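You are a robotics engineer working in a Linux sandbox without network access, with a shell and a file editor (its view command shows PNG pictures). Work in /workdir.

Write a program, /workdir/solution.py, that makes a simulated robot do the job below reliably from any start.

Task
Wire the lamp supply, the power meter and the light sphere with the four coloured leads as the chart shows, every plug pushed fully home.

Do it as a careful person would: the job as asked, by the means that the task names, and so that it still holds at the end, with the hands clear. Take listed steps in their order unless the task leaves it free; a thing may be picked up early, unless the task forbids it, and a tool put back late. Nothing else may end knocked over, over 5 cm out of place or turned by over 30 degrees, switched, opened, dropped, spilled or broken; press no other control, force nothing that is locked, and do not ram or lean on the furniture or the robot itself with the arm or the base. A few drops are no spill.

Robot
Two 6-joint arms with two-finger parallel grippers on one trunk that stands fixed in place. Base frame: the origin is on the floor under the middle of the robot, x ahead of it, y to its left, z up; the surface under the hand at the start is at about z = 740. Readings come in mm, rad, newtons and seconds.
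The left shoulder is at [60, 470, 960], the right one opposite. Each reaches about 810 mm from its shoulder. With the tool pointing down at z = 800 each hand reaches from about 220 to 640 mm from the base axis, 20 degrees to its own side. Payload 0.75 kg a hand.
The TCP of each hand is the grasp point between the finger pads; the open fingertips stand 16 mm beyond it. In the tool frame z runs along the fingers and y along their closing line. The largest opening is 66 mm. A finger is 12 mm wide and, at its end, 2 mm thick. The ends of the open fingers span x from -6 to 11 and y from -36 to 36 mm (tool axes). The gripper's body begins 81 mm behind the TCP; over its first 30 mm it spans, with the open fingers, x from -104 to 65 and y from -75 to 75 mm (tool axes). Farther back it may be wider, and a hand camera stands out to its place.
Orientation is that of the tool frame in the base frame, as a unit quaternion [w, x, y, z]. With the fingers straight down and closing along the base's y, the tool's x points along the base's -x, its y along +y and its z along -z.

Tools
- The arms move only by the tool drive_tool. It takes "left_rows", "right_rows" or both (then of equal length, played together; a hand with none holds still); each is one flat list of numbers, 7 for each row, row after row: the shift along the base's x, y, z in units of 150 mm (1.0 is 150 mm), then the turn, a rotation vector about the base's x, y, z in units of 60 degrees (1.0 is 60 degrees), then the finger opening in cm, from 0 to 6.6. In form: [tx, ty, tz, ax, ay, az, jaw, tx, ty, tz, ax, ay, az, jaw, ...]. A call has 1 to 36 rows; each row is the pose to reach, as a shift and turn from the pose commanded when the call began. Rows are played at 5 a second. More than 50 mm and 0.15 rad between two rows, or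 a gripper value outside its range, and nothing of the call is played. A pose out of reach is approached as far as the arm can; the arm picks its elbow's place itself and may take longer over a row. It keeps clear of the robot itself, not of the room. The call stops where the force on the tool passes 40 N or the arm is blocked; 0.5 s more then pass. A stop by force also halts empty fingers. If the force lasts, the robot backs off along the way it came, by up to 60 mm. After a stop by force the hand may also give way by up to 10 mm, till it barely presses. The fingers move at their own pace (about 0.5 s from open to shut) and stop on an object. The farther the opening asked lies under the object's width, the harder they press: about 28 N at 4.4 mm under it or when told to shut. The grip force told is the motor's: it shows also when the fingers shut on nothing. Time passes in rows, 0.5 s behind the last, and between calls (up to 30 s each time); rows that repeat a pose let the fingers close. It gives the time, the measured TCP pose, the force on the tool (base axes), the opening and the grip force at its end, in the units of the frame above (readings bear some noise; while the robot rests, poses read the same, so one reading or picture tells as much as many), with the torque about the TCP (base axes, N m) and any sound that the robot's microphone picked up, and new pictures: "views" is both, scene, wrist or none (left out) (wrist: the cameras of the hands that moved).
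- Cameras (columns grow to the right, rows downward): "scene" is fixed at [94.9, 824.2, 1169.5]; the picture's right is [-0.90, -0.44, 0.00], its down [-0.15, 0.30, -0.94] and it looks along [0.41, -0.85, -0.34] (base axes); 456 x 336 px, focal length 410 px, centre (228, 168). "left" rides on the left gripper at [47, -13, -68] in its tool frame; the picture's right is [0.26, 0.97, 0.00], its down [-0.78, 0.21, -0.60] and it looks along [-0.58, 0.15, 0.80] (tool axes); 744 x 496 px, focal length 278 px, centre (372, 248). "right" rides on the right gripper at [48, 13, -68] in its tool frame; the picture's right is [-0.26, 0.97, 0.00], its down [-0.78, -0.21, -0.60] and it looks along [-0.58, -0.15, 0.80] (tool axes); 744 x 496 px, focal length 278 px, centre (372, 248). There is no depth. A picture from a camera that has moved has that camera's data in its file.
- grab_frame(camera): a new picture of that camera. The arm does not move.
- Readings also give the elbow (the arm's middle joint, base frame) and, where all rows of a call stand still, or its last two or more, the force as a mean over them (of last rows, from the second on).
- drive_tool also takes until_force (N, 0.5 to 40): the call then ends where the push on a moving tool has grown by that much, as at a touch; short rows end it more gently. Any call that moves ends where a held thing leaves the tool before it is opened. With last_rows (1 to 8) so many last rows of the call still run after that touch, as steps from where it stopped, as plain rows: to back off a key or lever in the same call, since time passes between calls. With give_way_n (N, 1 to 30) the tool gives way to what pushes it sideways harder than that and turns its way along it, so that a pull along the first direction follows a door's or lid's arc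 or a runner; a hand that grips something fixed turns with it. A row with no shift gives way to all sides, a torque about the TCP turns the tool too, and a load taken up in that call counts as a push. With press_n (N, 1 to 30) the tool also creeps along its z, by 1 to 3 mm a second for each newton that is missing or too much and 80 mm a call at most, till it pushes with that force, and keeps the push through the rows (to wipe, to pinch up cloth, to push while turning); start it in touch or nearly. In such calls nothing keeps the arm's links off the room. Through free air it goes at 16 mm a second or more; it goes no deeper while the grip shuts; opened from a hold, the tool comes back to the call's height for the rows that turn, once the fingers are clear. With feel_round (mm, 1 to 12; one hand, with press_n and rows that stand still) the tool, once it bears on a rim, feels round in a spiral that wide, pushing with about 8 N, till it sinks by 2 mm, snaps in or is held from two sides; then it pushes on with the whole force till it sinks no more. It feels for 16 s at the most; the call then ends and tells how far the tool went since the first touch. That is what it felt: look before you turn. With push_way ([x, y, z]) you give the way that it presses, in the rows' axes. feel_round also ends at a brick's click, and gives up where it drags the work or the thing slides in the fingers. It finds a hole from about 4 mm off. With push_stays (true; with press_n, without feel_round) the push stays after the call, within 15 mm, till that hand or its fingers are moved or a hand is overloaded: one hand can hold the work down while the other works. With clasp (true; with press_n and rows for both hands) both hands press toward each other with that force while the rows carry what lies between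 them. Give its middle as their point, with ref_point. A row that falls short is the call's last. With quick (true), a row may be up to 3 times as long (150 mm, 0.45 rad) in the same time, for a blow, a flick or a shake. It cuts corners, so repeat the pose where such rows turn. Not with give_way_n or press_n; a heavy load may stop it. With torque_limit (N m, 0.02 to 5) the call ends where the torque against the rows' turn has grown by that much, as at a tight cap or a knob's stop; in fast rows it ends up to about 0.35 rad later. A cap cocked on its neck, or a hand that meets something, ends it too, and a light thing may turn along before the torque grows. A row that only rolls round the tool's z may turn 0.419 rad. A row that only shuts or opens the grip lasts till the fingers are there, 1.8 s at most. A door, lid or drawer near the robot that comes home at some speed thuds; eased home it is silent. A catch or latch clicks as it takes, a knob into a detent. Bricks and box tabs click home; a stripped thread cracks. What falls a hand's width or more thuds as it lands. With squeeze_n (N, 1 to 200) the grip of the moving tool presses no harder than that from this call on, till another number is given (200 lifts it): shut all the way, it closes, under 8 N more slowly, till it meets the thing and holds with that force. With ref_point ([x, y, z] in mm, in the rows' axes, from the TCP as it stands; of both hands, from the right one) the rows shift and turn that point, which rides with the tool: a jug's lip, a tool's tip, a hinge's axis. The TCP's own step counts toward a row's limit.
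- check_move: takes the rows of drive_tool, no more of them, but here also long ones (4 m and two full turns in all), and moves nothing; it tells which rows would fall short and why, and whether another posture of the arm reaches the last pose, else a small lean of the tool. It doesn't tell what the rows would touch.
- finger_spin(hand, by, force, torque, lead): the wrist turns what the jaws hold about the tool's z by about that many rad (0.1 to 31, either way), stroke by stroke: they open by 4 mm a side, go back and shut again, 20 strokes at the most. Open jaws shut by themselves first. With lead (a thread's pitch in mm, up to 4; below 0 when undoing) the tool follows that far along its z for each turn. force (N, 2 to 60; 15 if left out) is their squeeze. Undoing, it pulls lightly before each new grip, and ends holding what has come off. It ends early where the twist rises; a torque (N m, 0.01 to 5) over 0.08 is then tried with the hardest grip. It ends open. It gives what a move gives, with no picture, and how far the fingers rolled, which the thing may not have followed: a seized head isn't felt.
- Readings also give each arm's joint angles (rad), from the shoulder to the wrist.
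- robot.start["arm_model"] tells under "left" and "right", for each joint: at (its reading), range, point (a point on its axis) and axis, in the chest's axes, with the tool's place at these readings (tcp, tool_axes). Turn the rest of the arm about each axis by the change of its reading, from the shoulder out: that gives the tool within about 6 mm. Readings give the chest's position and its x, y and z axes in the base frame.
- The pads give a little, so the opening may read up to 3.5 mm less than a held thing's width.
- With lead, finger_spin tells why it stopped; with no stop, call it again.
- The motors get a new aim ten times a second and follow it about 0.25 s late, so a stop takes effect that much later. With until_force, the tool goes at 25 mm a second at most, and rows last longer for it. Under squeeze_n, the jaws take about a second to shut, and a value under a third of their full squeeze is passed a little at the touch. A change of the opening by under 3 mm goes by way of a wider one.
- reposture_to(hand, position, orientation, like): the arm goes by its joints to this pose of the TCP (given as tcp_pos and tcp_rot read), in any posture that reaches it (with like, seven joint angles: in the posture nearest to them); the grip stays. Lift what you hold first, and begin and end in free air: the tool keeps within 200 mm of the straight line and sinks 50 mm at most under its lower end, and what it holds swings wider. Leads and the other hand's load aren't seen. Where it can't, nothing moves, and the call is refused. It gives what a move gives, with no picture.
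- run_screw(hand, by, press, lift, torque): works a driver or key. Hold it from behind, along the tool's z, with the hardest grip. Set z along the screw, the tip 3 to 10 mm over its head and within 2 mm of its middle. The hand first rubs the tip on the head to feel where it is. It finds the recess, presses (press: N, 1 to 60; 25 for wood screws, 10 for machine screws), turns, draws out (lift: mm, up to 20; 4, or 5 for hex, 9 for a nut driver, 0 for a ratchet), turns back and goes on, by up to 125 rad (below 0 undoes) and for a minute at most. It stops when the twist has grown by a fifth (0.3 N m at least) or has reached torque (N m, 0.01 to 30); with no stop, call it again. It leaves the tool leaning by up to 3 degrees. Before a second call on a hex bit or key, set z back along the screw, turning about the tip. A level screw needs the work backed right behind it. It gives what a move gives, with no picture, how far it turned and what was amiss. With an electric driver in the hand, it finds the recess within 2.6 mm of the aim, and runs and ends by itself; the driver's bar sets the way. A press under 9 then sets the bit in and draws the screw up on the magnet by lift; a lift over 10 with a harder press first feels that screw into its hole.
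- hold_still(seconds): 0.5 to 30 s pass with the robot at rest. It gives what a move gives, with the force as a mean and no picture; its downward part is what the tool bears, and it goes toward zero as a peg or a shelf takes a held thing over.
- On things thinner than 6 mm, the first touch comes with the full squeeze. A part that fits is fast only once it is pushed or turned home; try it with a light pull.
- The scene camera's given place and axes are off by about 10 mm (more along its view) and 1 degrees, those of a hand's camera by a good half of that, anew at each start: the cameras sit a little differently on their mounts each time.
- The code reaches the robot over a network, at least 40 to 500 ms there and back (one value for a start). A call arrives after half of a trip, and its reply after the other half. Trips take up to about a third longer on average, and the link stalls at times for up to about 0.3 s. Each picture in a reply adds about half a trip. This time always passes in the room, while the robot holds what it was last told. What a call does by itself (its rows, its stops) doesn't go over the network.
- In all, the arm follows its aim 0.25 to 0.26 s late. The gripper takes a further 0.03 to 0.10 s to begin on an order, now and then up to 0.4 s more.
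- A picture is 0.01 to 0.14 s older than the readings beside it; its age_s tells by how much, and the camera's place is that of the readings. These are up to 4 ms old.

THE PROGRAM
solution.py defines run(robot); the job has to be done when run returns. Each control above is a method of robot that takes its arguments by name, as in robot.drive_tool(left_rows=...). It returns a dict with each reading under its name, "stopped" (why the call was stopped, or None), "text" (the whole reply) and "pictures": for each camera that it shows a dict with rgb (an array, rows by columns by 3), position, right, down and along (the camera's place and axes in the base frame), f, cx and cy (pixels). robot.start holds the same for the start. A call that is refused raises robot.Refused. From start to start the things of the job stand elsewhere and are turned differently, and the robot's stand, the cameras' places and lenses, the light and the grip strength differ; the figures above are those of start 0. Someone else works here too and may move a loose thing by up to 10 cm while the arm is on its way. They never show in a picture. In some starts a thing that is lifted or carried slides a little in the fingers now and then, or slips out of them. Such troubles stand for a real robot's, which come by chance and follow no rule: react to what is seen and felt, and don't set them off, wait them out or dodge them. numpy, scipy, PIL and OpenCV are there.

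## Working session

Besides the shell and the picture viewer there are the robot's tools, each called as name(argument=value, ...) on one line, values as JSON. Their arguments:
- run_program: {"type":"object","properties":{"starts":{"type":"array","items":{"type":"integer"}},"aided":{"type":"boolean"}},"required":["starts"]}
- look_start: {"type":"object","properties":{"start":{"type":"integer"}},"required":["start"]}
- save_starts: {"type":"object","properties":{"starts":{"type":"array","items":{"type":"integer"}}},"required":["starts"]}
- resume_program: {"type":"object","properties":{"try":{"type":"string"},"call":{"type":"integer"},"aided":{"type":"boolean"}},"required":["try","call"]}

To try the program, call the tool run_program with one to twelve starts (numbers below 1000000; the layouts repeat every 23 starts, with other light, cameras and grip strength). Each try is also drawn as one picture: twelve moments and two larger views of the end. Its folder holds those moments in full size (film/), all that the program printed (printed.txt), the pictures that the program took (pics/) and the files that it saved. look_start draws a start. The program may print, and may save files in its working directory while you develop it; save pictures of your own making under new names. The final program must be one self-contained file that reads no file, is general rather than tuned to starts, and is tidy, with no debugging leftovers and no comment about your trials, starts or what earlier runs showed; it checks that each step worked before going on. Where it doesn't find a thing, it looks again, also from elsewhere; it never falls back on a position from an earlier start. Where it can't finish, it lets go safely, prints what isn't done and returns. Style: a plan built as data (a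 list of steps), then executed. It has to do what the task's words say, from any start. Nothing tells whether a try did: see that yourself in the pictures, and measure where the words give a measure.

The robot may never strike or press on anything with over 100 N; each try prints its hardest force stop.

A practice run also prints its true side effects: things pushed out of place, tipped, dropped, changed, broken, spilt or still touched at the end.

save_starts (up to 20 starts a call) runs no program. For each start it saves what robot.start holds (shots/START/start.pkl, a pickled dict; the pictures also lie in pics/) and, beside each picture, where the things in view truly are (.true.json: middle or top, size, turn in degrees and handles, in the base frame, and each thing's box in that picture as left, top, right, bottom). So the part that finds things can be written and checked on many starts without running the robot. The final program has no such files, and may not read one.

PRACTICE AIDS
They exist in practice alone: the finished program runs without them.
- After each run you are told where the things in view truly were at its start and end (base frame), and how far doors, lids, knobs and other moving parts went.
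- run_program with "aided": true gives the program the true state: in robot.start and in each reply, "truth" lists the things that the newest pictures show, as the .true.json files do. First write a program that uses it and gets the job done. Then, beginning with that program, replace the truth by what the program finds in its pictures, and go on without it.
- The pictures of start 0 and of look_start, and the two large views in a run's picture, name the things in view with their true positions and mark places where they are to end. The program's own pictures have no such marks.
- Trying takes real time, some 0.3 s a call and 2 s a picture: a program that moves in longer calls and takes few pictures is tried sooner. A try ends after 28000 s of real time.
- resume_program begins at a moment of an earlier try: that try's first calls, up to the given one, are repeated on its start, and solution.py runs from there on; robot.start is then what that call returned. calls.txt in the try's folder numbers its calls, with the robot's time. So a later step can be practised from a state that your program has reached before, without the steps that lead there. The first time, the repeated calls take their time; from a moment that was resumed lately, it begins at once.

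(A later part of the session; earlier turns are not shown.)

```bash
cd /workdir && tail -3 runs/009_start23/printed.txt | cut -c1-100; cut -c1-170 runs/009_start32/printed.txt | grep -v '^ *$' | grep -v ' see \|down err\|CAL\|calibrate' | sed 's/ *slip.*pads/ pads/; s/ (the readings.*//; s/; the comm.*//' | tail -n 95 | head -n 78; python3 vv.py 009_start23 6 1.75 15 32 33 40 74 75 14 13 35 77 34 76
```

```text
<run_path>.Enough
cpu 27 calls 421 views 153
                                                                                                    
  TAKE blue (-157,14,7.0 y116 u0 r4) right tilt 23 roll 0 yaw 0.0 cost 0.8 call 284
    held 110 m1.00 pads [-4.2 -0.8] up 0.0
  ENTER 5 right [0.7 0. ] grip 20.6 12.2 call 293
    held 111 m1.00 pads [-4.4 -0.4] up -0.3 hole [-85.3  45.2] TIP [-16.    6.2  -9.3] F [1.5 2.  1.2]
    held 112 m1.00 pads [-4.5 -0.4] up 0.1 hole [-85.5  45.2] TIP [-3.7 -1.   0.5] F [ -7.9 -10.2   0.9]
    held 113 m1.00 pads [-4.6 -0.4] up -0.3 hole [-85.8  45.2] TIP [3.3 0.1 0. ] F [-7.4 -9.5  1.2]
    push 4.2 (1, 4) went [ 2.9  0.8 -4.6] F [-13.8 -11.8   5.5]
    push 12.6 (4, 14) went [  5.6   0.4 -10.4] F [-28.1 -16.5   4.5]
    held 114 m1.00 pads [-3.  -1.5] up 25.6
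    push 13.1 (14, 19) went [ 8.4 -1.9 -8.8] F [-31.1 -16.    4. ]
    held 115 m1.00 pads [-0.8 -4.4] up 36.1
    depth 5 117 1.4
  PUSH_HOME 5
    push 20.6 (4, 19) went [ 48.5 -26.7  10.5] F [-22.8 -15.6   7.6]
    depth 5 118 1.9
connect meter OUT N: the plug in meter OUT N is not fully home
connect meter OUT N: no loose blue plug is to be seen
  TAKE yellow (-59,-293,7.0 y-55 u-0 r-3) right tilt 35 roll 20 yaw 0.0 cost 4.1 call 320
      !call 325 stopped in row 10 (right hand): the force on the tool passed its limit at 40 N
      !call 327 stopped in row 4 (right hand): the force on the tool passed its limit at 41 N
      !call 329 stopped in row 3 (right hand): the force on the tool passed its limit at 46 N
connect sphere L: the fingers closed on 1 mm, not on the yellow plug
  TAKE yellow (-63,-276,6.2 y-38 u-0 r4) right tilt 35 roll 0 yaw 0.0 cost 1.1 call 335
    held 127 NONE
connect sphere L: the yellow plug is not in the fingers
  TAKE yellow (-79,-265,6.4 y-36 u-1 r1) right tilt 35 roll 0 yaw 0.0 cost 1.0 call 347
connect sphere L: the yellow plug is not where it was
    depth 0 130 17.1
inspect supply L: done
    depth 1 131 16.9
inspect supply N: done
    depth 2 132 17.4
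inspect meter IN L: done
    depth 3 133 16.9
inspect meter IN N: done
    depth 4 134 17.6
inspect meter OUT L: done
inspect meter OUT N: there is no blue plug in meter OUT N
inspect sphere L: done
    depth 7 139 17.1
inspect sphere N: done
ORDER [5, 6] {6: '(-79,-265,6.3 y-36 u-1 r2)', 5: '(-33,-76,6.9 y4 u-0 r-3)'}
  TAKE blue (-33,-76,6.9 y4 u-0 r-3) right tilt 23 roll 10 yaw 0.0 cost 2.2 call 374
    held 144 m1.00 pads [-1.9  0.9] up -0.4
  ENTER 5 right [0.9 0. ] grip 20.4 12.2 call 383
    held 145 m1.00 pads [-1.7  0.6] up 0.1 hole [-85.4  45. ] TIP [-13.    5.9   1.7] F [-5.4 -8.2  1.7]
    held 146 m1.00 pads [-1.7  0.6] up 0.2 hole [-85.6  45.2] TIP [-3.8 -0.4  0. ] F [-6.  -9.3  1.8]
    held 147 m1.00 pads [-1.8  0.7] up 0.6 hole [-85.5  45.2] TIP [3.9 0.3 0.1] F [-6.1 -8.9  1.7]
    push 3.6 (1, 4) went [ 7.  -0.2 -0.4] F [-11.   -9.8   0.6]
      !call 392  {'heard': 'snap'}
    push 8.2 (4, 14) went [ 7.2  0.2 -0.5] F [-26.8 -14.5   4.7]
    depth 5 148 17.9
connect meter OUT N: done
  TAKE yellow (-79,-265,6.3 y-36 u-1 r2) right tilt 35 roll 0 yaw 0.0 cost 1.0 call 396
connect sphere L: the yellow plug is not where it was
  TAKE yellow (-76,-265,6.3 y-48 u-0 r3) right tilt 35 roll 0 yaw 0.0 cost 1.0 call 401
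connect sphere L: the yellow plug is not where it was
  TAKE yellow (-76,-265,6.6 y-48 u-0 r0) right tilt 35 roll 0 yaw 0.0 cost 1.0 call 406
connect sphere L: the yellow plug is not where it was
    depth 0 154 17.1
inspect supply L: done
    depth 1 155 17.0
inspect supply N: done
    depth 2 156 17.4
inspect meter IN L: done
    depth 3 157 17.2
inspect meter IN N: done
    depth 4 158 17.8
inspect meter OUT L: done
Traceback (most recent call last):
  File "solution.py", line 1531, in run
    try: _run(robot)
         ~~~~^^^^^^^
  File "solution.py", line 1459, in run
    execute(job, wiring_plan(job))
    ~~~~~~~^^^^^^^^^^^^^^^^^^^^^^^
  File "solution.py", line 1447, in execute
    getattr(job, step.action)(step.target)
```

View /workdir/tmp/m.png

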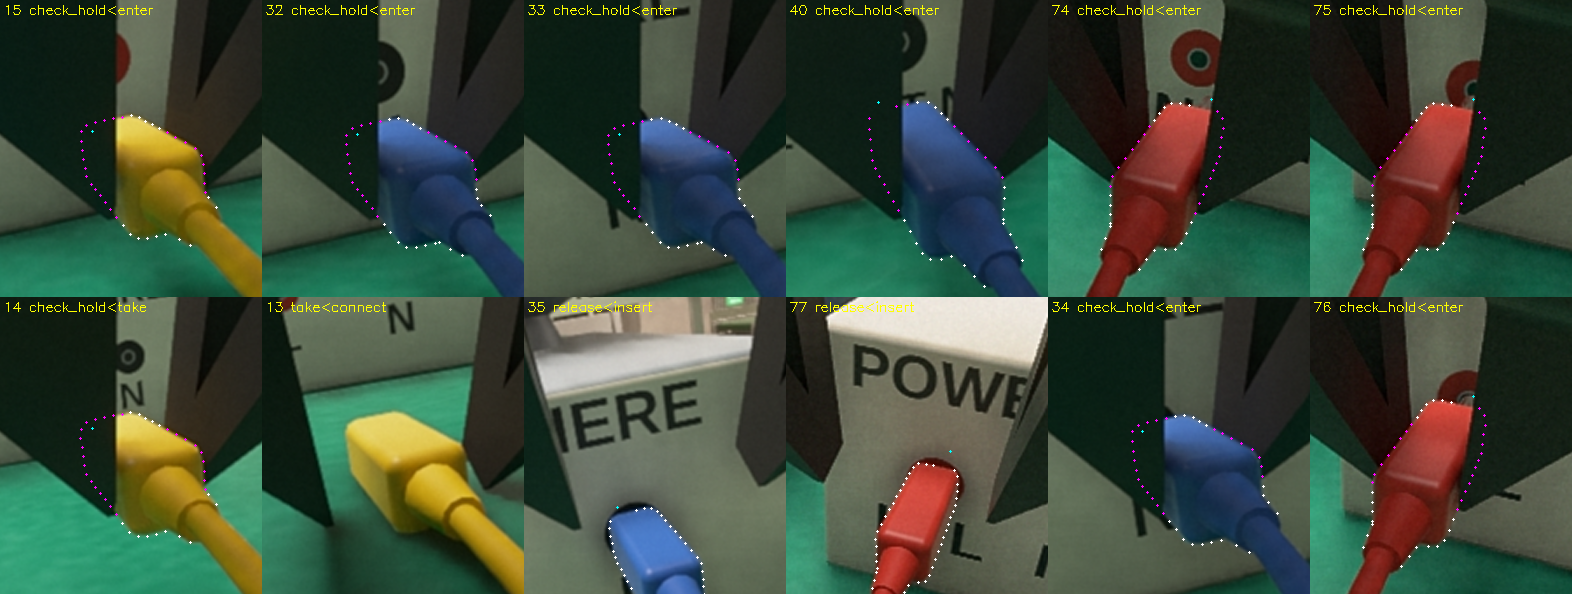

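```bash
cd /workdir && wc -l src/*.py devhead.py && cat src/a_geometry.py src/b_pictures.py
```

```text
  170 src/a_geometry.py
  323 src/b_pictures.py
  248 src/c_plugs.py
  168 src/d_arm.py
  123 src/e_planning.py
  380 src/f_job.py
   53 src/g_main.py
   70 devhead.py
 1535 total
"""Wire the lamp supply, the power meter and the light sphere with four leads.

Work is done in the bench frame (mm): the front panels lie in x = 0 and face -x, y runs to the left along the
row of sockets with 0 in the middle of the meter, and z = 0 is the table top.
"""
import functools
import itertools
from dataclasses import dataclass

import cv2
import numpy as np
from scipy.optimize import least_squares
from scipy.spatial.transform import Rotation

HANDS = ("left", "right")
TABLE_HEIGHT = 740.0

# The instruments: sockets from left to right, with their distance from the middle of the meter.
SOCKETS = ("supply L", "supply N", "meter IN L", "meter IN N", "meter OUT L", "meter OUT N", "sphere L", "sphere N")
SOCKET_Y = np.array([265.0, 215.0, 85.0, 35.0, -35.0, -85.0, -225.0, -275.0])
SOCKET_Z = 45.0
PANEL_FOOT = 2.5
RING_RADIUS = 8.0
# Their three cases, the supply's knob and the mounting lugs, each as two opposite corners of a box.
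CASES = np.array([[(0, 171, 0), (180, 309, 84)], [(0, -120, 0), (160, 120, 84)], [(0, -329, 0), (275, -171, 84)],
                  [(45, 213, 0), (120, 267, 104)], [(72, 145, 0), (104, 335, 8)], [(64, -146, 0), (96, 146, 8)],
                  [(122, -355, 0), (154, -145, 8)]], float)
SPHERE_CENTRE, SPHERE_RADIUS = np.array([142.0, -250.0, 200.0]), 104.0

# The chart: each lead and its two sockets, the left one first.
WIRING = {"red": ("supply L", "meter IN L"), "black": ("supply N", "meter IN N"),
          "yellow": ("meter OUT L", "sphere L"), "blue": ("meter OUT N", "sphere N")}
LEAD_SOCKETS = {colour: [SOCKETS.index(name) for name in names] for colour, names in WIRING.items()}
SOCKET_COLOUR = {socket: colour for colour, sockets in LEAD_SOCKETS.items() for socket in sockets}

# A plug's frame sits in the middle of its body, with x toward the pin.
BODY_HALF = np.array([16.0, 6.5, 6.5])
PIN_LENGTH = 17.0
PIN_TIP = BODY_HALF[0] + PIN_LENGTH
PIN_RADIUS = 2.0
RELIEF_END = -26.0
CABLE_RADIUS = 2.2
CABLE_LENGTH = 325.0

OPEN = 66.0
FINGERS_DOWN = np.diag([-1.0, 1.0, -1.0])


class Trouble(Exception):
    """A step did not work out."""


# ---------------------------------------------------------------- geometry

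def rot(vector):
    return cv2.Rodrigues(np.asarray(vector, float))[0]


def rot_vector(matrix):
    return Rotation.from_matrix(matrix).as_rotvec()


def frame(position=(0, 0, 0), axes=np.eye(3)):
    pose = np.eye(4)
    pose[:3, :3], pose[:3, 3] = axes, position
    return pose


def nudge(six):
    """The pose made of a shift and a rotation vector."""
    return frame(six[:3], rot(six[3:]))


def inverse(pose):
    return frame(-pose[:3, 3] @ pose[:3, :3], pose[:3, :3].T)


def carry(pose, points):
    return np.asarray(points, float) @ pose[:3, :3].T + pose[:3, 3]


def difference(pose, other):
    """Shift and rotation vector that lead from pose to other, in the axes of pose."""
    step = inverse(pose) @ other
    return np.r_[step[:3, 3], rot_vector(step[:3, :3])]


def turned(yaw=0.0, pitch=0.0, roll=0.0):
    """Axes turned by yaw about z, rolled about their x and then pitched nose up (degrees)."""
    return Rotation.from_euler("ZXY", [yaw, roll, -pitch], degrees=True).as_matrix()


def heading(pose):
    return np.degrees(np.arctan2(pose[1, 0], pose[0, 0]))


def shifted(pose, shift):
    return frame(shift) @ pose


def level(pose):
    return frame(pose[:3, 3], turned(heading(pose)))


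def apart(pose, other):
    return np.linalg.norm(pose[:3, 3] - other[:3, 3])


def blend(pose, other, share):
    return pose @ nudge(difference(pose, other) * share)


def unit(vectors):
    return vectors / (np.linalg.norm(vectors, axis=-1, keepdims=True) + 1e-12)


class Chain:
    """Kinematics of one arm in the base frame, from the model that the robot tells."""
    MOVING = [0, 1, 3, 4, 5, 6]

    def __init__(self, start, hand):
        model = start["arm_model"][hand]
        chest = np.array(start["chest position"])
        self.rest = np.array(model["at"])[self.MOVING]
        self.limits = np.array(model["range"])[self.MOVING]
        self.points = np.array(model["point"])[self.MOVING] + chest
        self.axes = unit(np.array(model["axis"])[self.MOVING])
        self.tool = frame(model["tcp"] + chest, Rotation.from_matrix(np.transpose(model["tool_axes"])).as_matrix())

    def links(self, angles):
        poses = [np.eye(4)]
        for axis, point, angle in zip(self.axes, self.points, angles - self.rest):
            turn = rot(axis * angle)
            poses.append(poses[-1] @ frame(point - turn @ point, turn))
        return poses

    def forward(self, angles):
        return self.links(angles)[-1] @ self.tool

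    def jacobian(self, angles):
        links = np.array(self.links(angles))
        pose = links[-1] @ self.tool
        axes = np.einsum("nij,nj->ni", links[:-1, :3, :3], self.axes)
        points = np.einsum("nij,nj->ni", links[:-1, :3, :3], self.points) + links[:-1, :3, 3]
        return pose, np.vstack([np.cross(axes, pose[:3, 3] - points).T, axes.T])

    def sharpen(self, angles, pose):
        """The joint readings, made more exact by the tool pose that was read with them."""
        angles = np.array(angles, float)[self.MOVING]
        found, jacobian = self.jacobian(angles)
        weight = np.array([1, 1, 1, 300, 300, 300])
        miss = np.r_[pose[:3, 3] - found[:3, 3], rot_vector(pose[:3, :3] @ found[:3, :3].T)]
        rows = np.vstack([jacobian * weight[:, None], 20 * np.eye(6)])
        return angles + np.linalg.lstsq(rows, np.r_[miss * weight, np.zeros(6)], rcond=None)[0]

    def solve(self, goal, angles, margin=0.02):
        """Joint angles near the given ones that reach the goal, or None."""
        angles = np.array(angles, float)
        for _ in range(25):
            pose, jacobian = self.jacobian(angles)
            miss = np.r_[goal[:3, 3] - pose[:3, 3], rot_vector(goal[:3, :3] @ pose[:3, :3].T)]
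            step = np.linalg.lstsq(jacobian, miss, rcond=None)[0]
            size = np.abs(step).max()
            angles += step * min(1.0, 0.4 / (size + 1e-12))
            if size < 1e-4:
                inside = (angles > self.limits[:, 0] + margin) & (angles < self.limits[:, 1] - margin)
                return angles if inside.all() and np.linalg.norm(miss[:3]) < 1 else None
        return None


# ---------------------------------------------------------------- pictures

def sample(image, pixels):
    """Bilinear values of an image at (..., 2) pixel positions."""
    flat = np.asarray(pixels, np.float32).reshape(-1, 2)
    count = len(flat)
    grid = np.zeros((count // 1000 + 1, 1000, 2), np.float32)
    grid.reshape(-1, 2)[:count] = flat
    values = cv2.remap(image, grid, None, cv2.INTER_LINEAR, borderMode=cv2.BORDER_REPLICATE)
    return values.reshape((-1,) + image.shape[2:])[:count].reshape(np.shape(pixels)[:-1] + image.shape[2:])


def finger_solids(opening):
    """Convex pieces that cover both fingers, in the tool frame."""
    sections = [(16, -1.5, 8.3, 0, 2), (-24, -16, 16.8, 4, 19.5), (-36, -20, 21, 5, 33), (-60, -26, 24, 6, 36),
                (-90, -26, 26, 3, 40)]
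    rings = [[(x, y + opening / 2, z) for x in (front, back) for y in (inner, outer)]
             for z, front, back, inner, outer in sections]
    return [np.array(a + b) * [1, side, 1] for a, b in zip(rings, rings[1:]) for side in (1, -1)]


class View:
    """A picture of a hand camera, with the arm's joint angles and the camera's pose in the bench frame."""

    def __init__(self, picture, angles, opening):
        self.rgb = np.asarray(picture["rgb"], np.float32)
        self.focal = picture["f"]
        self.centre = np.array([picture["cx"], picture["cy"]]) - 0.5
        self.angles, self.opening = angles, opening
        self.tool = self.camera = self.clear = None

    def settle(self, tool, mount):
        """Set the camera's pose, and mark as clear what the fingers do not cover."""
        self.tool, self.camera = tool, tool @ mount
        covered = np.zeros(self.rgb.shape[:2], np.uint8)
        for solid in finger_solids(self.opening):
            self.paint(covered, carry(tool, solid))
        covered[[0, -1]] = covered[:, [0, -1]] = 1
        self.clear = 1 - cv2.dilate(covered, np.ones((3, 3))).astype(np.float32)

    @property
    def eye(self):
        return self.camera[:3, 3]

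    def project(self, points):
        local = (np.asarray(points, float) - self.eye) @ self.camera[:3, :3]
        return local[..., :2] / np.maximum(local[..., 2:], 2.0) * self.focal + self.centre

    def rays(self, pixels):
        flat = (np.asarray(pixels, float) - self.centre) / self.focal
        return np.concatenate([flat, np.ones_like(flat[..., :1])], -1) @ self.camera[:3, :3].T

    def hit(self, pixels, axis, level):
        """Where the rays through these pixels meet the plane on which that coordinate has this level."""
        rays = self.rays(pixels)
        return self.eye + rays * ((level - self.eye[axis]) / rays[..., axis])[..., None]

    def sees(self, pixels):
        return sample(self.clear, pixels) > 0.99

    def paint(self, mask, points):
        outline = cv2.convexHull(np.round(self.project(points) * 8).astype(np.int32))
        cv2.fillConvexPoly(mask, outline, 1, shift=3)


def find_edges(image, pixels, normals, reach, step=0.25):
    """Along each normal, the offset of the steepest rise of the image, and the values before and after it."""
    offsets = np.arange(-reach - 2.5, reach + 2.6, step)
    profile = sample(image, pixels[:, None] + normals[:, None] * offsets[:, None])
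    profile = cv2.GaussianBlur(profile, (13, 1), 0.5 / step)
    near, far = round(1 / step), round(2.5 / step)
    inner = np.arange(far, len(offsets) - far)
    best = inner[(profile[:, inner + near] - profile[:, inner - near]).argmax(1)]
    rows = np.arange(len(pixels))
    return offsets[best], profile[rows, best - far], profile[rows, best + far]


def fit_mount(views, told):
    """The camera's pose on the hand, from the outline of the open fingers."""
    half = np.mean([view.opening for view in views]) / 2
    focal, centre = views[0].focal, views[0].centre
    image = np.mean([view.rgb[..., 1] for view in views], 0)
    lines = np.array([[(-1.5, 0, 16), (-16, 4, -24)], [(-1.5, 0, 16), (8.3, 0, 16.1)],
                      [(8.3, 1.9, 16.1), (14.3, 15.1, -14)]]) + [0, half, 0]
    lines = np.concatenate([lines, lines * [1, -1, 1]])
    share = np.linspace(0.12, 0.88, 12)[:, None]
    points = np.concatenate([a + share * (b - a) for a, b in lines])
    along = np.repeat(lines[:, 1] - lines[:, 0], len(share), 0)
    inside = np.sign(points[:, 1:2]) * [0, half + 2, 0] + [3, 0, 0]

    def mount(error):
        return frame(told[:3, 3] + error[:3], rot(error[3:]) @ told[:3, :3])

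    def project(error, where):
        local = carry(inverse(mount(error)), where)
        return local[..., :2] / local[..., 2:] * focal + centre

    def outline(error):
        pixels = project(error, points)
        normals = unit(project(error, points + 0.01 * along) - pixels)[:, ::-1] * [1, -1]
        return pixels, normals * np.sign(((pixels - project(error, inside)) * normals).sum(1, keepdims=True))

    error = np.zeros(6)
    normals = outline(error)[1]
    shifts = np.array(list(itertools.product(range(-18, 19, 2), range(-14, 15, 2), range(-22, 23, 2))), float)
    trials, flattened = project(error, points - shifts[:, None]), np.clip(image, 50, 110)
    contrast = sum(sample(flattened, trials + k * normals) - sample(flattened, trials - k * normals) for k in (3, 8))
    error[:3] = shifts[contrast.mean(1).argmax()]
    for reach in (10, 5, 3):
        pixels, normals = outline(error)
        offset, before, after = find_edges(image, pixels, normals, reach)
        edge, good = pixels + normals * offset[:, None], after - before > 15
        error = least_squares(lambda e: np.r_[((project(e, points) - edge) * normals).sum(1) * good,
                                              e / [8, 8, 8, 0.004, 0.004, 0.004]],
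                              error, loss="soft_l1", x_scale="jac").x
    return mount(error)


# ---------------------------------------------------------------- sockets

@dataclass
class Ring:
    pixel: np.ndarray
    point: np.ndarray
    red: bool
    share: float


def fit_ring(view, guess, reach=2.5, hidden=None, roundness=0.35):
    """The socket ring near a guessed point; its distance follows from its size. None if there is no ring."""
    turn = np.linspace(0, 2 * np.pi, 48, endpoint=False)
    spokes = np.c_[0 * turn, np.cos(turn), np.sin(turn)]
    centre, radius = np.array(guess, float), RING_RADIUS
    green = view.rgb[..., 1] ** 2
    for span in (reach, 1.2):
        pixels = view.project(centre + radius * spokes)
        outward = view.project(centre + (radius + 1) * spokes) - pixels
        scale = np.linalg.norm(outward, axis=1).mean()
        if not 0.3 < scale < 8:
            return None
        offset, before, after = find_edges(green, pixels, unit(outward), max(span * scale, 1.5))
        edge = pixels + unit(outward) * offset[:, None]
        good = view.sees(edge) & (before < 0.56 * after)
        if hidden is not None:
            good &= sample(hidden, edge) == 0
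        rim = view.hit(edge, 0, centre[0])[:, 1:]
        for tolerance in (2.0, 1.0, 0.5, 0.3, 0.3):
            if good.sum() < 12:
                return None
            miss = np.linalg.norm(rim - centre[1:], axis=1) - radius
            weight = good / (1 + (miss / tolerance) ** 2)
            rows = np.vstack([np.c_[unit(rim - centre[1:]), np.ones(len(rim))] * weight[:, None], [0, 0, 0.5]])
            step = np.linalg.lstsq(rows, np.r_[miss * weight, 0.5 * (RING_RADIUS - radius)], rcond=None)[0]
            centre[1:] += step[:2]
            radius += step[2]
        if not 4 < radius < 14:
            return None
    good &= np.abs(miss) < max(roundness, 0.6 / scale)
    if good.sum() < 12:
        return None
    face = np.median(sample(view.rgb, view.project(centre + 0.6 * radius * spokes[good])), 0)
    around = np.median(sample(view.rgb, view.project(centre + 1.3 * radius * spokes[good])), 0)
    if face[1] > 0.7 * around[1]:
        return None
    tint = face / (around + 1)
    return Ring(view.project(centre), view.eye + (centre - view.eye) * RING_RADIUS / radius,
                tint[0] > 1.6 * tint[1] and tint[0] > 0.5, good.mean())


def find_rings(view):
    """All whole socket rings in a picture."""
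    green = view.rgb[..., 1].astype(np.uint8)
    background = cv2.morphologyEx(cv2.blur(green, (3, 3)), cv2.MORPH_CLOSE, np.ones((61, 61)))
    rings = []
    for level in (0.55, 0.7):
        dark = (green < level * background).astype(np.uint8)
        for outline in cv2.findContours(dark, cv2.RETR_LIST, cv2.CHAIN_APPROX_NONE)[0]:
            area = -cv2.contourArea(outline, True)
            if not 40 < area < 4000 or area < 0.88 * cv2.contourArea(cv2.convexHull(outline)):
                continue
            pixel = outline[:, 0].mean(0)
            if view.rays(pixel)[0] < 0.3 or any(np.linalg.norm(pixel - ring.pixel) < 4 for ring in rings):
                continue
            shape = view.hit(outline[:, 0], 0, view.eye[0] + 100) - view.eye
            size = np.sqrt(cv2.contourArea(shape[:, 1:].astype(np.float32)) * (1 + len(outline) / 2 / area) / np.pi)
            ring = fit_ring(view, view.eye + shape.mean(0) * RING_RADIUS / size, roundness=1.0)
            if ring and ring.share > 0.8:
                distance = np.linalg.norm(ring.point - view.eye)
                hole = sample(view.rgb, ring.pixel)[1] < 0.7 * sample(background, ring.pixel)
                if hole and abs(ring.point[2] - SOCKET_Z) < 20 + 0.12 * distance:
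                    rings.append(ring)
    return rings


def row_misfit(view, rings, indices):
    """How badly these rings fit these sockets of a straight row that may stand anywhere."""
    rows, wanted = [], []
    for ring, index in zip(rings, indices):
        ray = ring.point - view.eye
        along = np.outer(unit(ray), unit(ray))
        weight = ((np.eye(3) - along) / 0.001 + along / 0.08) / np.linalg.norm(ray)
        rows.append(np.hstack([weight, weight * SOCKET_Y[index]]))
        wanted.append(weight @ ray)
    line, misfit = np.linalg.lstsq(np.vstack(rows), np.concatenate(wanted), rcond=None)[:2]
    return misfit.sum() + ((np.linalg.norm(line[3:]) - 1) / 0.06) ** 2


def name_rings(view, rings):
    """Tell the sockets by their spacing alone: {socket index: ring}, empty if that is not clear."""
    rings = sorted(rings, key=lambda ring: -np.arctan2(*(ring.point - view.eye)[1::-1]))
    for count in range(min(len(rings), len(SOCKETS)), 3, -1):
        readings = [(row_misfit(view, some, indices), dict(zip(indices, some)))
                    for some in itertools.combinations(rings, count)
                    for indices in itertools.combinations(range(len(SOCKETS)), count)
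                    if all(ring.red == (index % 2 == 0) for ring, index in zip(some, indices))]
        readings = sorted(readings, key=lambda reading: reading[0]) + [(np.inf, {})] * 2
        if readings[0][0] < 5 * count and readings[1][0] > readings[0][0] + 8:
            return readings[0][1]
    return {}


def socket_point(index):
    return np.array([0.0, SOCKET_Y[index], SOCKET_Z])


def match_rings(view, rings, within):
    """Tell the sockets by where they are expected: {socket index: ring}."""
    found = {}
    for ring in rings:
        places = np.array([socket_point(k) for k in range(len(SOCKETS))]) - view.eye
        misses = np.linalg.norm(np.cross(places, unit(view.rays(ring.pixel))), axis=1)
        index = min(range(0 if ring.red else 1, len(SOCKETS), 2), key=lambda k: misses[k])
        size = np.linalg.norm(ring.point - view.eye) / np.linalg.norm(places[index])
        if misses[index] < within and abs(size - 1) < 0.2:
            found[index] = ring
    return found


def greenness(rgb):
    return (rgb[..., 1] - rgb[..., 0]) / (rgb[..., 1] + rgb[..., 0] + 20)


def find_panel_foot(view, indices):
    """Pixels of the line in which the panels meet the table, under the given sockets."""
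    points = np.array([[0, SOCKET_Y[k] + aside, PANEL_FOOT] for k in indices for aside in (-16, -6, 6, 16)], float)
    pixels = view.project(points)
    down = view.project(points - [0, 0, 1]) - pixels
    offset, before, after = find_edges(-view.rgb[..., 0], pixels, unit(down), 4 * np.linalg.norm(down, axis=1).mean())
    edge = pixels + unit(down) * offset[:, None]
    above, below = edge - 3 * unit(down), edge + 3 * unit(down)
    good = view.sees(above) & view.sees(below)
    return edge[good & (greenness(sample(view.rgb, below)) > greenness(sample(view.rgb, above)) + 0.15)]


class Calibration:
    """What turns one arm's joint readings into true poses in the bench frame.

    Its values: the base in the bench frame (x, y, z, yaw), five joint offsets and the hand's own small offset.
    """
    SPREAD = np.array([300, 300, 10, 0.3, 0.008, 0.008, 0.05, 0.03, 0.04, 1.5, 1.5, 1.5, 0.004, 0.004, 0.004])
    PLAY = np.array([0.002, 0.0012, 0.0012, 0.0012, 0.0015, 0.0015])

    def __init__(self, chain, mount):
        self.chain, self.mount = chain, mount
        self.restart()

    def restart(self, base=None):
        """Forget all sightings. Without a better guess the bench is taken to stand half a metre ahead."""
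        self.prior = np.r_[(-500.0, 0.0) if base is None else base, -TABLE_HEIGHT, np.zeros(12)]
        self.values = self.prior.copy()
        self.sightings = []

    def base(self, values=None):
        values = self.values if values is None else values
        return frame(values[:3], rot([0, 0, values[3]]))

    def tool(self, angles, values=None):
        values = self.values if values is None else values
        return self.base(values) @ self.chain.forward(angles + np.r_[0, values[4:9]]) @ nudge(values[9:])

    def angles(self, tool, near, margin=0.02):
        """The joint readings at which the tool truly has this pose, or None if it is out of reach."""
        offsets = np.r_[0, self.values[4:9]]
        found = self.chain.solve(inverse(self.base()) @ tool @ inverse(nudge(self.values[9:])), near + offsets, margin)
        return None if found is None else found - offsets

    def place(self, view):
        view.settle(self.tool(view.angles), self.mount)

    def misses(self, sighting, values, play=0.0):
        view, rings, foot = sighting
        view.camera = self.tool(view.angles + play, values) @ self.mount
        points = np.array([socket_point(k) for k in rings])
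        across = view.project(points) - [pixel for pixel, _ in rings.values()]
        size = np.linalg.norm(points - view.eye, axis=1) / [distance for _, distance in rings.values()] - 1
        off_line = unit(view.rays(foot)) @ unit(np.cross(view.eye - [0, 0, PANEL_FOOT], [0, 1, 0])) * view.focal
        return np.r_[across.ravel() / 0.3, size / 0.12, off_line / 0.8]

    def add(self, view, rings):
        rings = {k: (ring.pixel, np.linalg.norm(ring.point - view.eye)) for k, ring in rings.items()}
        self.sightings.append((view, rings, np.zeros((0, 2))))
        self.refit()
        self.sightings[-1] = (view, rings, find_panel_foot(view, rings))
        return self.refit()

    def refit(self):
        """Fit all sightings, allowing for some play of the joints in each. Gives the misfit that remains."""
        whiteners = []
        for sighting in self.sightings:
            rest = self.misses(sighting, self.values)
            play = np.array([self.misses(sighting, self.values, step) - rest for step in np.diag(self.PLAY)])
            variance, ways = np.linalg.eigh(np.eye(len(rest)) + play.T @ play)
            whiteners.append(ways / np.sqrt(variance) @ ways.T)

        def residuals(values):
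            return np.concatenate([w @ self.misses(s, values) for w, s in zip(whiteners, self.sightings)]
                                  + [(values - self.prior) / self.SPREAD])

        fit = least_squares(residuals, self.values, x_scale="jac", loss="soft_l1", f_scale=2.0, ftol=1e-4, max_nfev=30)
        self.values = fit.x
        return np.sqrt(np.mean(residuals(fit.x) ** 2))
```

```bash
cd /workdir && cat src/c_plugs.py
```

```text
# ---------------------------------------------------------------- plugs

def contrast_image(rgb, colour):
    """An image that rises from a plug of this colour to whatever lies round it."""
    if colour == "black":
        return 14 * (2 * np.sqrt(rgb[..., 1] + 5) - np.sqrt(rgb[..., 0] + 5))
    return rgb ** 2 / 255 @ np.float32({"red": (-1, 1, 0), "yellow": (-1, 0, 1), "blue": (0, 1, -1)}[colour])


def colour_masks(rgb):
    """For each colour of lead, how much each pixel looks like it (0 to 1)."""
    red, green, blue = np.moveaxis(cv2.GaussianBlur(rgb, (0, 0), 0.6), -1, 0)

    def over(a, b, low, high):
        return np.clip(((a - b) / (a + b + 30) - low) / (high - low), 0, 1)

    masks = {"yellow": over(np.minimum(red, green), blue, 0.06, 0.16) * over(2 * green, red + blue, 0.0, 0.03),
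             "blue": over(blue, np.maximum(red, green), 0.02, 0.10) * over(blue, red, 0.08, 0.16)}
    masks["red"] = over(red, green, 0.06, 0.16) * (1 - masks["yellow"])
    level = cv2.GaussianBlur(contrast_image(rgb, "black"), (0, 0), 0.7)
    around = cv2.blur(cv2.morphologyEx(cv2.blur(level, (5, 5)), cv2.MORPH_CLOSE, np.ones((61, 61))), (9, 9))
    darker = 1 - level / np.maximum(around, 150) + 0.12 * (1 - over(green, red, 0.03, 0.12))
    coloured = cv2.dilate(sum(masks.values()), np.ones((3, 3)))
    masks["black"] = np.clip((darker - 0.2) / 0.14, 0, 1) * np.clip(1 - 2 * coloured, 0, 1)
    return masks


def rod(*stations):
    """Points round the x axis, at (x, radius) stations."""
    turn = np.linspace(0, 2 * np.pi, 16, endpoint=False)
    return np.array([(x, radius * np.cos(a), radius * np.sin(a)) for x, radius in stations for a in turn])


BEVEL = 2.2
EDGE_BLUR = 0.35
BODY = np.array([np.multiply(side, BODY_HALF - BEVEL + BEVEL * unit(np.array(way, float)))
                 for side in itertools.product((1, -1), repeat=3)
                 for way in itertools.product((0, 1), repeat=3) if any(way)])
RELIEF = rod((-BODY_HALF[0], 4.5), (RELIEF_END, 3.0))
PIN = rod((BODY_HALF[0], PIN_RADIUS), (PIN_TIP - 1.5, PIN_RADIUS), (PIN_TIP, 1.0))
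CABLE_STUB = rod((RELIEF_END, CABLE_RADIUS), (RELIEF_END - 12, CABLE_RADIUS + 1))


def plug_in(socket, depth, roll=0.0):
    """The pose of a plug whose pin is this deep in a socket (below 0: in front of it)."""
    return frame(socket_point(socket) + [depth - PIN_TIP, 0, 0], turned(0, 0, roll))


def hull_of(view, pose, solid):
    pixels = view.project(carry(pose, solid))
    order = cv2.convexHull(pixels.astype(np.float32), returnPoints=False)[:, 0]
    sides = np.roll(pixels[order], -1, 0) - pixels[order]
    return solid[order], pixels[order], sides


def plug_outline(view, pose, counts=(44, 20)):
    """Points of a plug that make its outline in this view (plug frame), and the outward normals there (pixels)."""
    hulls = [hull_of(view, pose, solid) for solid in (BODY, RELIEF, PIN, CABLE_STUB)]
    outline = []
    for part, count in enumerate(counts):
        corners, _, sides = hulls[part]
        ends = np.r_[0, np.cumsum(np.linalg.norm(sides, axis=1))]
        at = np.interp((np.arange(count) + 0.5) / count * ends[-1], ends, np.arange(len(ends)))
        side, share = at.astype(int) % len(corners), (at % 1)[:, None]
        points = corners[side] * (1 - share) + np.roll(corners, -1, 0)[side] * share
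        normals = unit(sides[side])[:, ::-1] * [1, -1]
        beside = view.project(carry(pose, points)) + normals
        free = np.ones(count, bool)
        for other, (_, pixels, edges) in enumerate(hulls):
            if other != part:
                free &= ((beside[:, None] - pixels) * unit(edges)[:, ::-1] * [1, -1]).sum(2).max(1) > 0.7
        outline.append((points[free], normals[free]))
    return [np.concatenate(column) for column in zip(*outline)]


def plug_match(view, mask, pose):
    """The share of a plug's outline that has its colour inside and not outside, and the share that is in sight."""
    points, normals = plug_outline(view, pose)
    pixels = view.project(carry(pose, points))
    gap = max(2.2, 1.5 * view.focal / np.linalg.norm(pose[:3, 3] - view.eye))
    seen = view.sees(pixels + gap * normals) & view.sees(pixels - gap * normals)
    fits = sample(mask, pixels - gap * normals) - sample(mask, pixels + gap * normals) > 0.35
    return (fits & seen).sum() / max(seen.sum(), 1), seen.mean()


def edge_match(view, colour, pose):
    """The share of a plug's outline in sight that lies on an edge of the picture."""
    points, normals = plug_outline(view, pose)
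    pixels = view.project(carry(pose, points))
    offset, before, after = find_edges(contrast_image(view.rgb, colour), pixels, normals, 3)
    seen = view.sees(pixels + 2 * normals) & view.sees(pixels - normals)
    return (seen & (np.abs(offset + EDGE_BLUR) < 1.2) & (after - before > 10)).sum() / max(seen.sum(), 12)


def fit_plug(views, colour, pose, spread, reaches=(2.0, 1.2, 1.0)):
    """Lay a plug's outline on the edges in the pictures. The spread is how far it may leave the given pose."""
    images = [contrast_image(view.rgb, colour) for view in views]
    error = np.zeros(6)
    for reach in reaches:
        now = pose @ nudge(error)
        rows, wanted = [np.diag(1 / np.array(spread))], [-error / spread]
        for view, image in zip(views, images):
            scale = view.focal / np.linalg.norm(now[:3, 3] - view.eye)
            points, normals = plug_outline(view, now)
            pixels = view.project(carry(now, points))
            offset, before, after = find_edges(image, pixels, normals, max(reach * scale, 1.5))
            edge = pixels + normals * offset[:, None]
            good = view.sees(edge + 2 * normals) & view.sees(edge - normals) & (after - before > 10)
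            weight = good / 0.7 / np.sqrt(1 + (offset / max(0.4 * reach * scale, 0.7)) ** 4)
            slopes = [((view.project(carry(pose @ nudge(error + step), points)) - pixels) * normals).sum(1) / 1e-4
                      for step in np.eye(6) * 1e-4]
            rows.append(np.transpose(slopes) * weight[:, None])
            wanted.append((offset + EDGE_BLUR) * weight)
        error += np.linalg.lstsq(np.vstack(rows), np.concatenate(wanted), rcond=None)[0]
    return pose @ nudge(error)


def slide_plug(view, mask, pose, steps):
    """Of the given small steps from a pose, the one that best lays the plug's outline on the mask."""
    points, normals = plug_outline(view, pose)
    pixels = view.project(np.einsum("nij,kj->nki", pose[:3] @ steps, np.c_[points, np.ones(len(points))]))
    normals = normals * max(1.2, view.focal / np.linalg.norm(pose[:3, 3] - view.eye))
    contrast = sum(sample(mask, pixels - gap * normals) - sample(mask, pixels + gap * normals) for gap in (1, 2.2))
    return pose @ steps[contrast.mean(1).argmax()]


LYING_STEPS = np.array([frame((x, y, 0), turned(yaw)) for x in range(-14, 15, 2) for y in range(-3, 4)
                        for yaw in range(-9, 10, 3)])
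LYING_SPREAD = (6, 6, 1.5, 0.1, 0.05, 0.3)
TRIALS = np.array([frame(axes=turned(yaw)) @ frame((x, y, 0)) for yaw in range(0, 360, 10)
                   for x in range(-12, 13, 3) for y in (-4, -2, 0, 2, 4)])
INSIDE = [(x, y, 0) for x in (-13, -6, 0, 6, 10, 13) for y in (-4.5, 4.5)] + [(x, 0, 0) for x in range(-45, -17, 4)]
OUTSIDE = ([(x, y, 0) for x in range(-12, 13, 8) for y in (-11, 11)] + [(x, y, 0) for x in (19, 23) for y in (-5, 5)]
           + [(x, y, 0) for x in (-20, -25) for y in (-8, 8)] + [(x, 0, 0) for x in (36, 40, 44)])
TRIAL_INSIDE, TRIAL_OUTSIDE = (np.array([carry(trial, points) for trial in TRIALS]) for points in (INSIDE, OUTSIDE))


def cable_share(view, mask, pose, side):
    """How much cable of the mask's colour leaves the plug's rear (side -1) or lies before its pin (side 1)."""
    fan = [[(side * x, slope * (x - 27), 0) for x in range(36, 52, 3)] for slope in np.linspace(-0.5, 0.5, 11)]
    return sample(mask, view.project(carry(pose, fan))).mean(1).max()


def table_in_sight(view, boxes):
    """1 where neither a finger nor one of the boxes hides the table."""
    covered = np.zeros(view.clear.shape, np.uint8)
    for low, high in boxes:
        corners = np.array(list(itertools.product(*np.linspace(low, high, 6).T)))
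        corners = corners[(corners - view.eye) @ view.camera[:3, 2] > 10]
        if len(corners):
            view.paint(covered, corners)
    return view.clear * (1 - covered)


def find_plugs(view, colour, mask, sight):
    """Plugs of one colour that lie on the table: [(match, pose)]."""
    grid = np.stack(np.meshgrid(np.arange(-380.0, 120), np.arange(-400.0, 400) + view.eye[1], [BODY_HALF[2]],
                                indexing="ij"), -1)[:, :, 0]
    known = mask * sight + 0.3 * (1 - sight)
    flat = sample(known, view.project(grid)) > 0.5
    depth = cv2.GaussianBlur(cv2.distanceTransform(flat.astype(np.uint8), cv2.DIST_L2, 5), (0, 0), 2.5)
    peaks = (depth == cv2.dilate(depth, np.ones((15, 15)))) & (depth > 3.8) & (depth < 18)
    found = []
    for seed in grid[peaks]:
        if unit(view.eye - seed)[2] < 0.35 or abs(seed[1]) > 600:
            continue
        outside = np.minimum(*(sample(known, view.project(seed + TRIAL_OUTSIDE + [0, 0, z])) for z in (-5, 5)))
        scores = sample(known, view.project(seed + TRIAL_INSIDE)).mean(1) - outside.mean(1)
        backward = TRIALS[:, :3, 0] @ TRIALS[scores.argmax(), :3, 0] < 0
        for best in (scores.argmax(), (scores * backward).argmax()):
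            if scores[best] > max(0.55, scores.max() - 0.2):
                pose = slide_plug(view, known, shifted(TRIALS[best], seed), LYING_STEPS)
                pose = fit_plug([view], colour, pose, LYING_SPREAD)
                match, seen = plug_match(view, known, pose)
                tail = cable_share(view, known, pose, -1) - cable_share(view, known, pose, 1)
                whole = seen > 0.85 and view.sees(view.project(carry(pose, [(-40, 0, 0), (22, 0, 0)]))).all()
                if match > 0.55 and seen > 0.7:
                    found.append((match * (0.8 + 0.2 * tail) * (1 if whole and tail > 0 else 0.6), pose))
    return distinct(found)


def distinct(found):
    """The best of the (match, pose) entries, no two of them in one place."""
    kept = []
    for match, pose in sorted(found, key=lambda entry: -entry[0]):
        if all(np.linalg.norm(carry(inverse(other), pose[:3, 3]) * [0.5, 1.2, 0.5]) > 14 for _, other in kept):
            kept.append((match, pose))
    return kept


HELD_SPREAD = (2, 0.6, 2, 0.02, 0.05, 0.02)
HELD_STEPS = np.array([frame((x, 0, z), turned(0, pitch)) for x in range(-12, 13, 2) for z in range(-6, 7)
                       for pitch in range(-30, 31, 5)])
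SEATED_SPREAD = (3, 2, 1, 0.2, 0.02, 0.02)
SEATED_STEPS = np.array([frame((x, y, 0)) for x in range(-14, 4) for y in range(-3, 4)])


def find_held_plug(view, colour, expected):
    """The pose of the plug between the fingers, also if it has slid; None if it is not there."""
    mask = colour_masks(view.rgb)[colour] * view.clear + 0.5 * (1 - view.clear)
    slid = slide_plug(view, mask, expected, HELD_STEPS)
    poses = [fit_plug([view], colour, pose, HELD_SPREAD) for pose in (expected, slid)]
    matches = [edge_match(view, colour, pose) for pose in poses]
    best = int(matches[1] > matches[0] + 0.1)
    filled = sample(mask, view.project(carry(poses[best], [(x, 0, 3) for x in range(-24, 13, 3)]))).mean()
    return poses[best] if matches[best] > 0.45 and filled > 0.55 else None


def find_seated_plug(view, colour, socket):
    """The pose of the plug of this colour in a socket; None if there is none."""
    mask = colour_masks(view.rgb)[colour] * view.clear + 0.5 * (1 - view.clear)
    poses = [slide_plug(view, mask, plug_in(socket, PIN_LENGTH, roll), SEATED_STEPS) for roll in (-30, 0, 30)]
    poses = [fit_plug([view], colour, pose, SEATED_SPREAD) for pose in poses]
    pose = max(poses, key=lambda pose: edge_match(view, colour, pose))
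    filled = sample(mask, view.project(carry(pose, [(x, 0, 3) for x in range(-24, 13, 3)]))).mean()
    return pose if edge_match(view, colour, pose) > 0.5 and filled > 0.6 else None


def pin_tip(plug):
    return carry(plug, (PIN_TIP, 0, 0))


def between_pads(held):
    """A plug's pose in the tool frame, once the closing pads have centred and squared it."""
    along, across = unit(held[:3, 0] * [1, 0, 1]), np.array([0, np.sign(held[1, 1]), 0])
    return frame(held[:3, 3] * [1, 0, 1], np.transpose([along, across, np.cross(along, across)]))


def free_spot(view, colour, plug):
    """Where along a lying plug's body the fingertips meet the least of other leads."""
    own = np.zeros(view.clear.shape, np.uint8)
    view.paint(own, carry(plug, np.r_[BODY * 1.15, RELIEF]))
    masks = colour_masks(view.rgb)
    leads = (sum(masks.values()) - masks[colour] * own) * view.clear
    tips = np.array(list(itertools.product(range(-8, 9, 2), range(-14, 15, 2), (-3, 5))), float)
    return min(np.arange(-9.0, 4), key=lambda along: abs(along + 3) / 300
               + sample(leads, view.project(carry(level(plug), tips + [along, 0, 0]))).mean())


def find_hole(view, expected, plug, reach):
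    """The middle of the socket in front of a held plug, or None if too little of its ring shows."""
    hidden = np.zeros(view.clear.shape, np.uint8)
    for solid in (BODY, PIN):
        view.paint(hidden, carry(plug, solid))
    ring = fit_ring(view, expected, reach, cv2.dilate(hidden, np.ones((5, 5))))
    return view.hit(ring.pixel, 0, 0.0) if ring and ring.share > 0.35 else None
```

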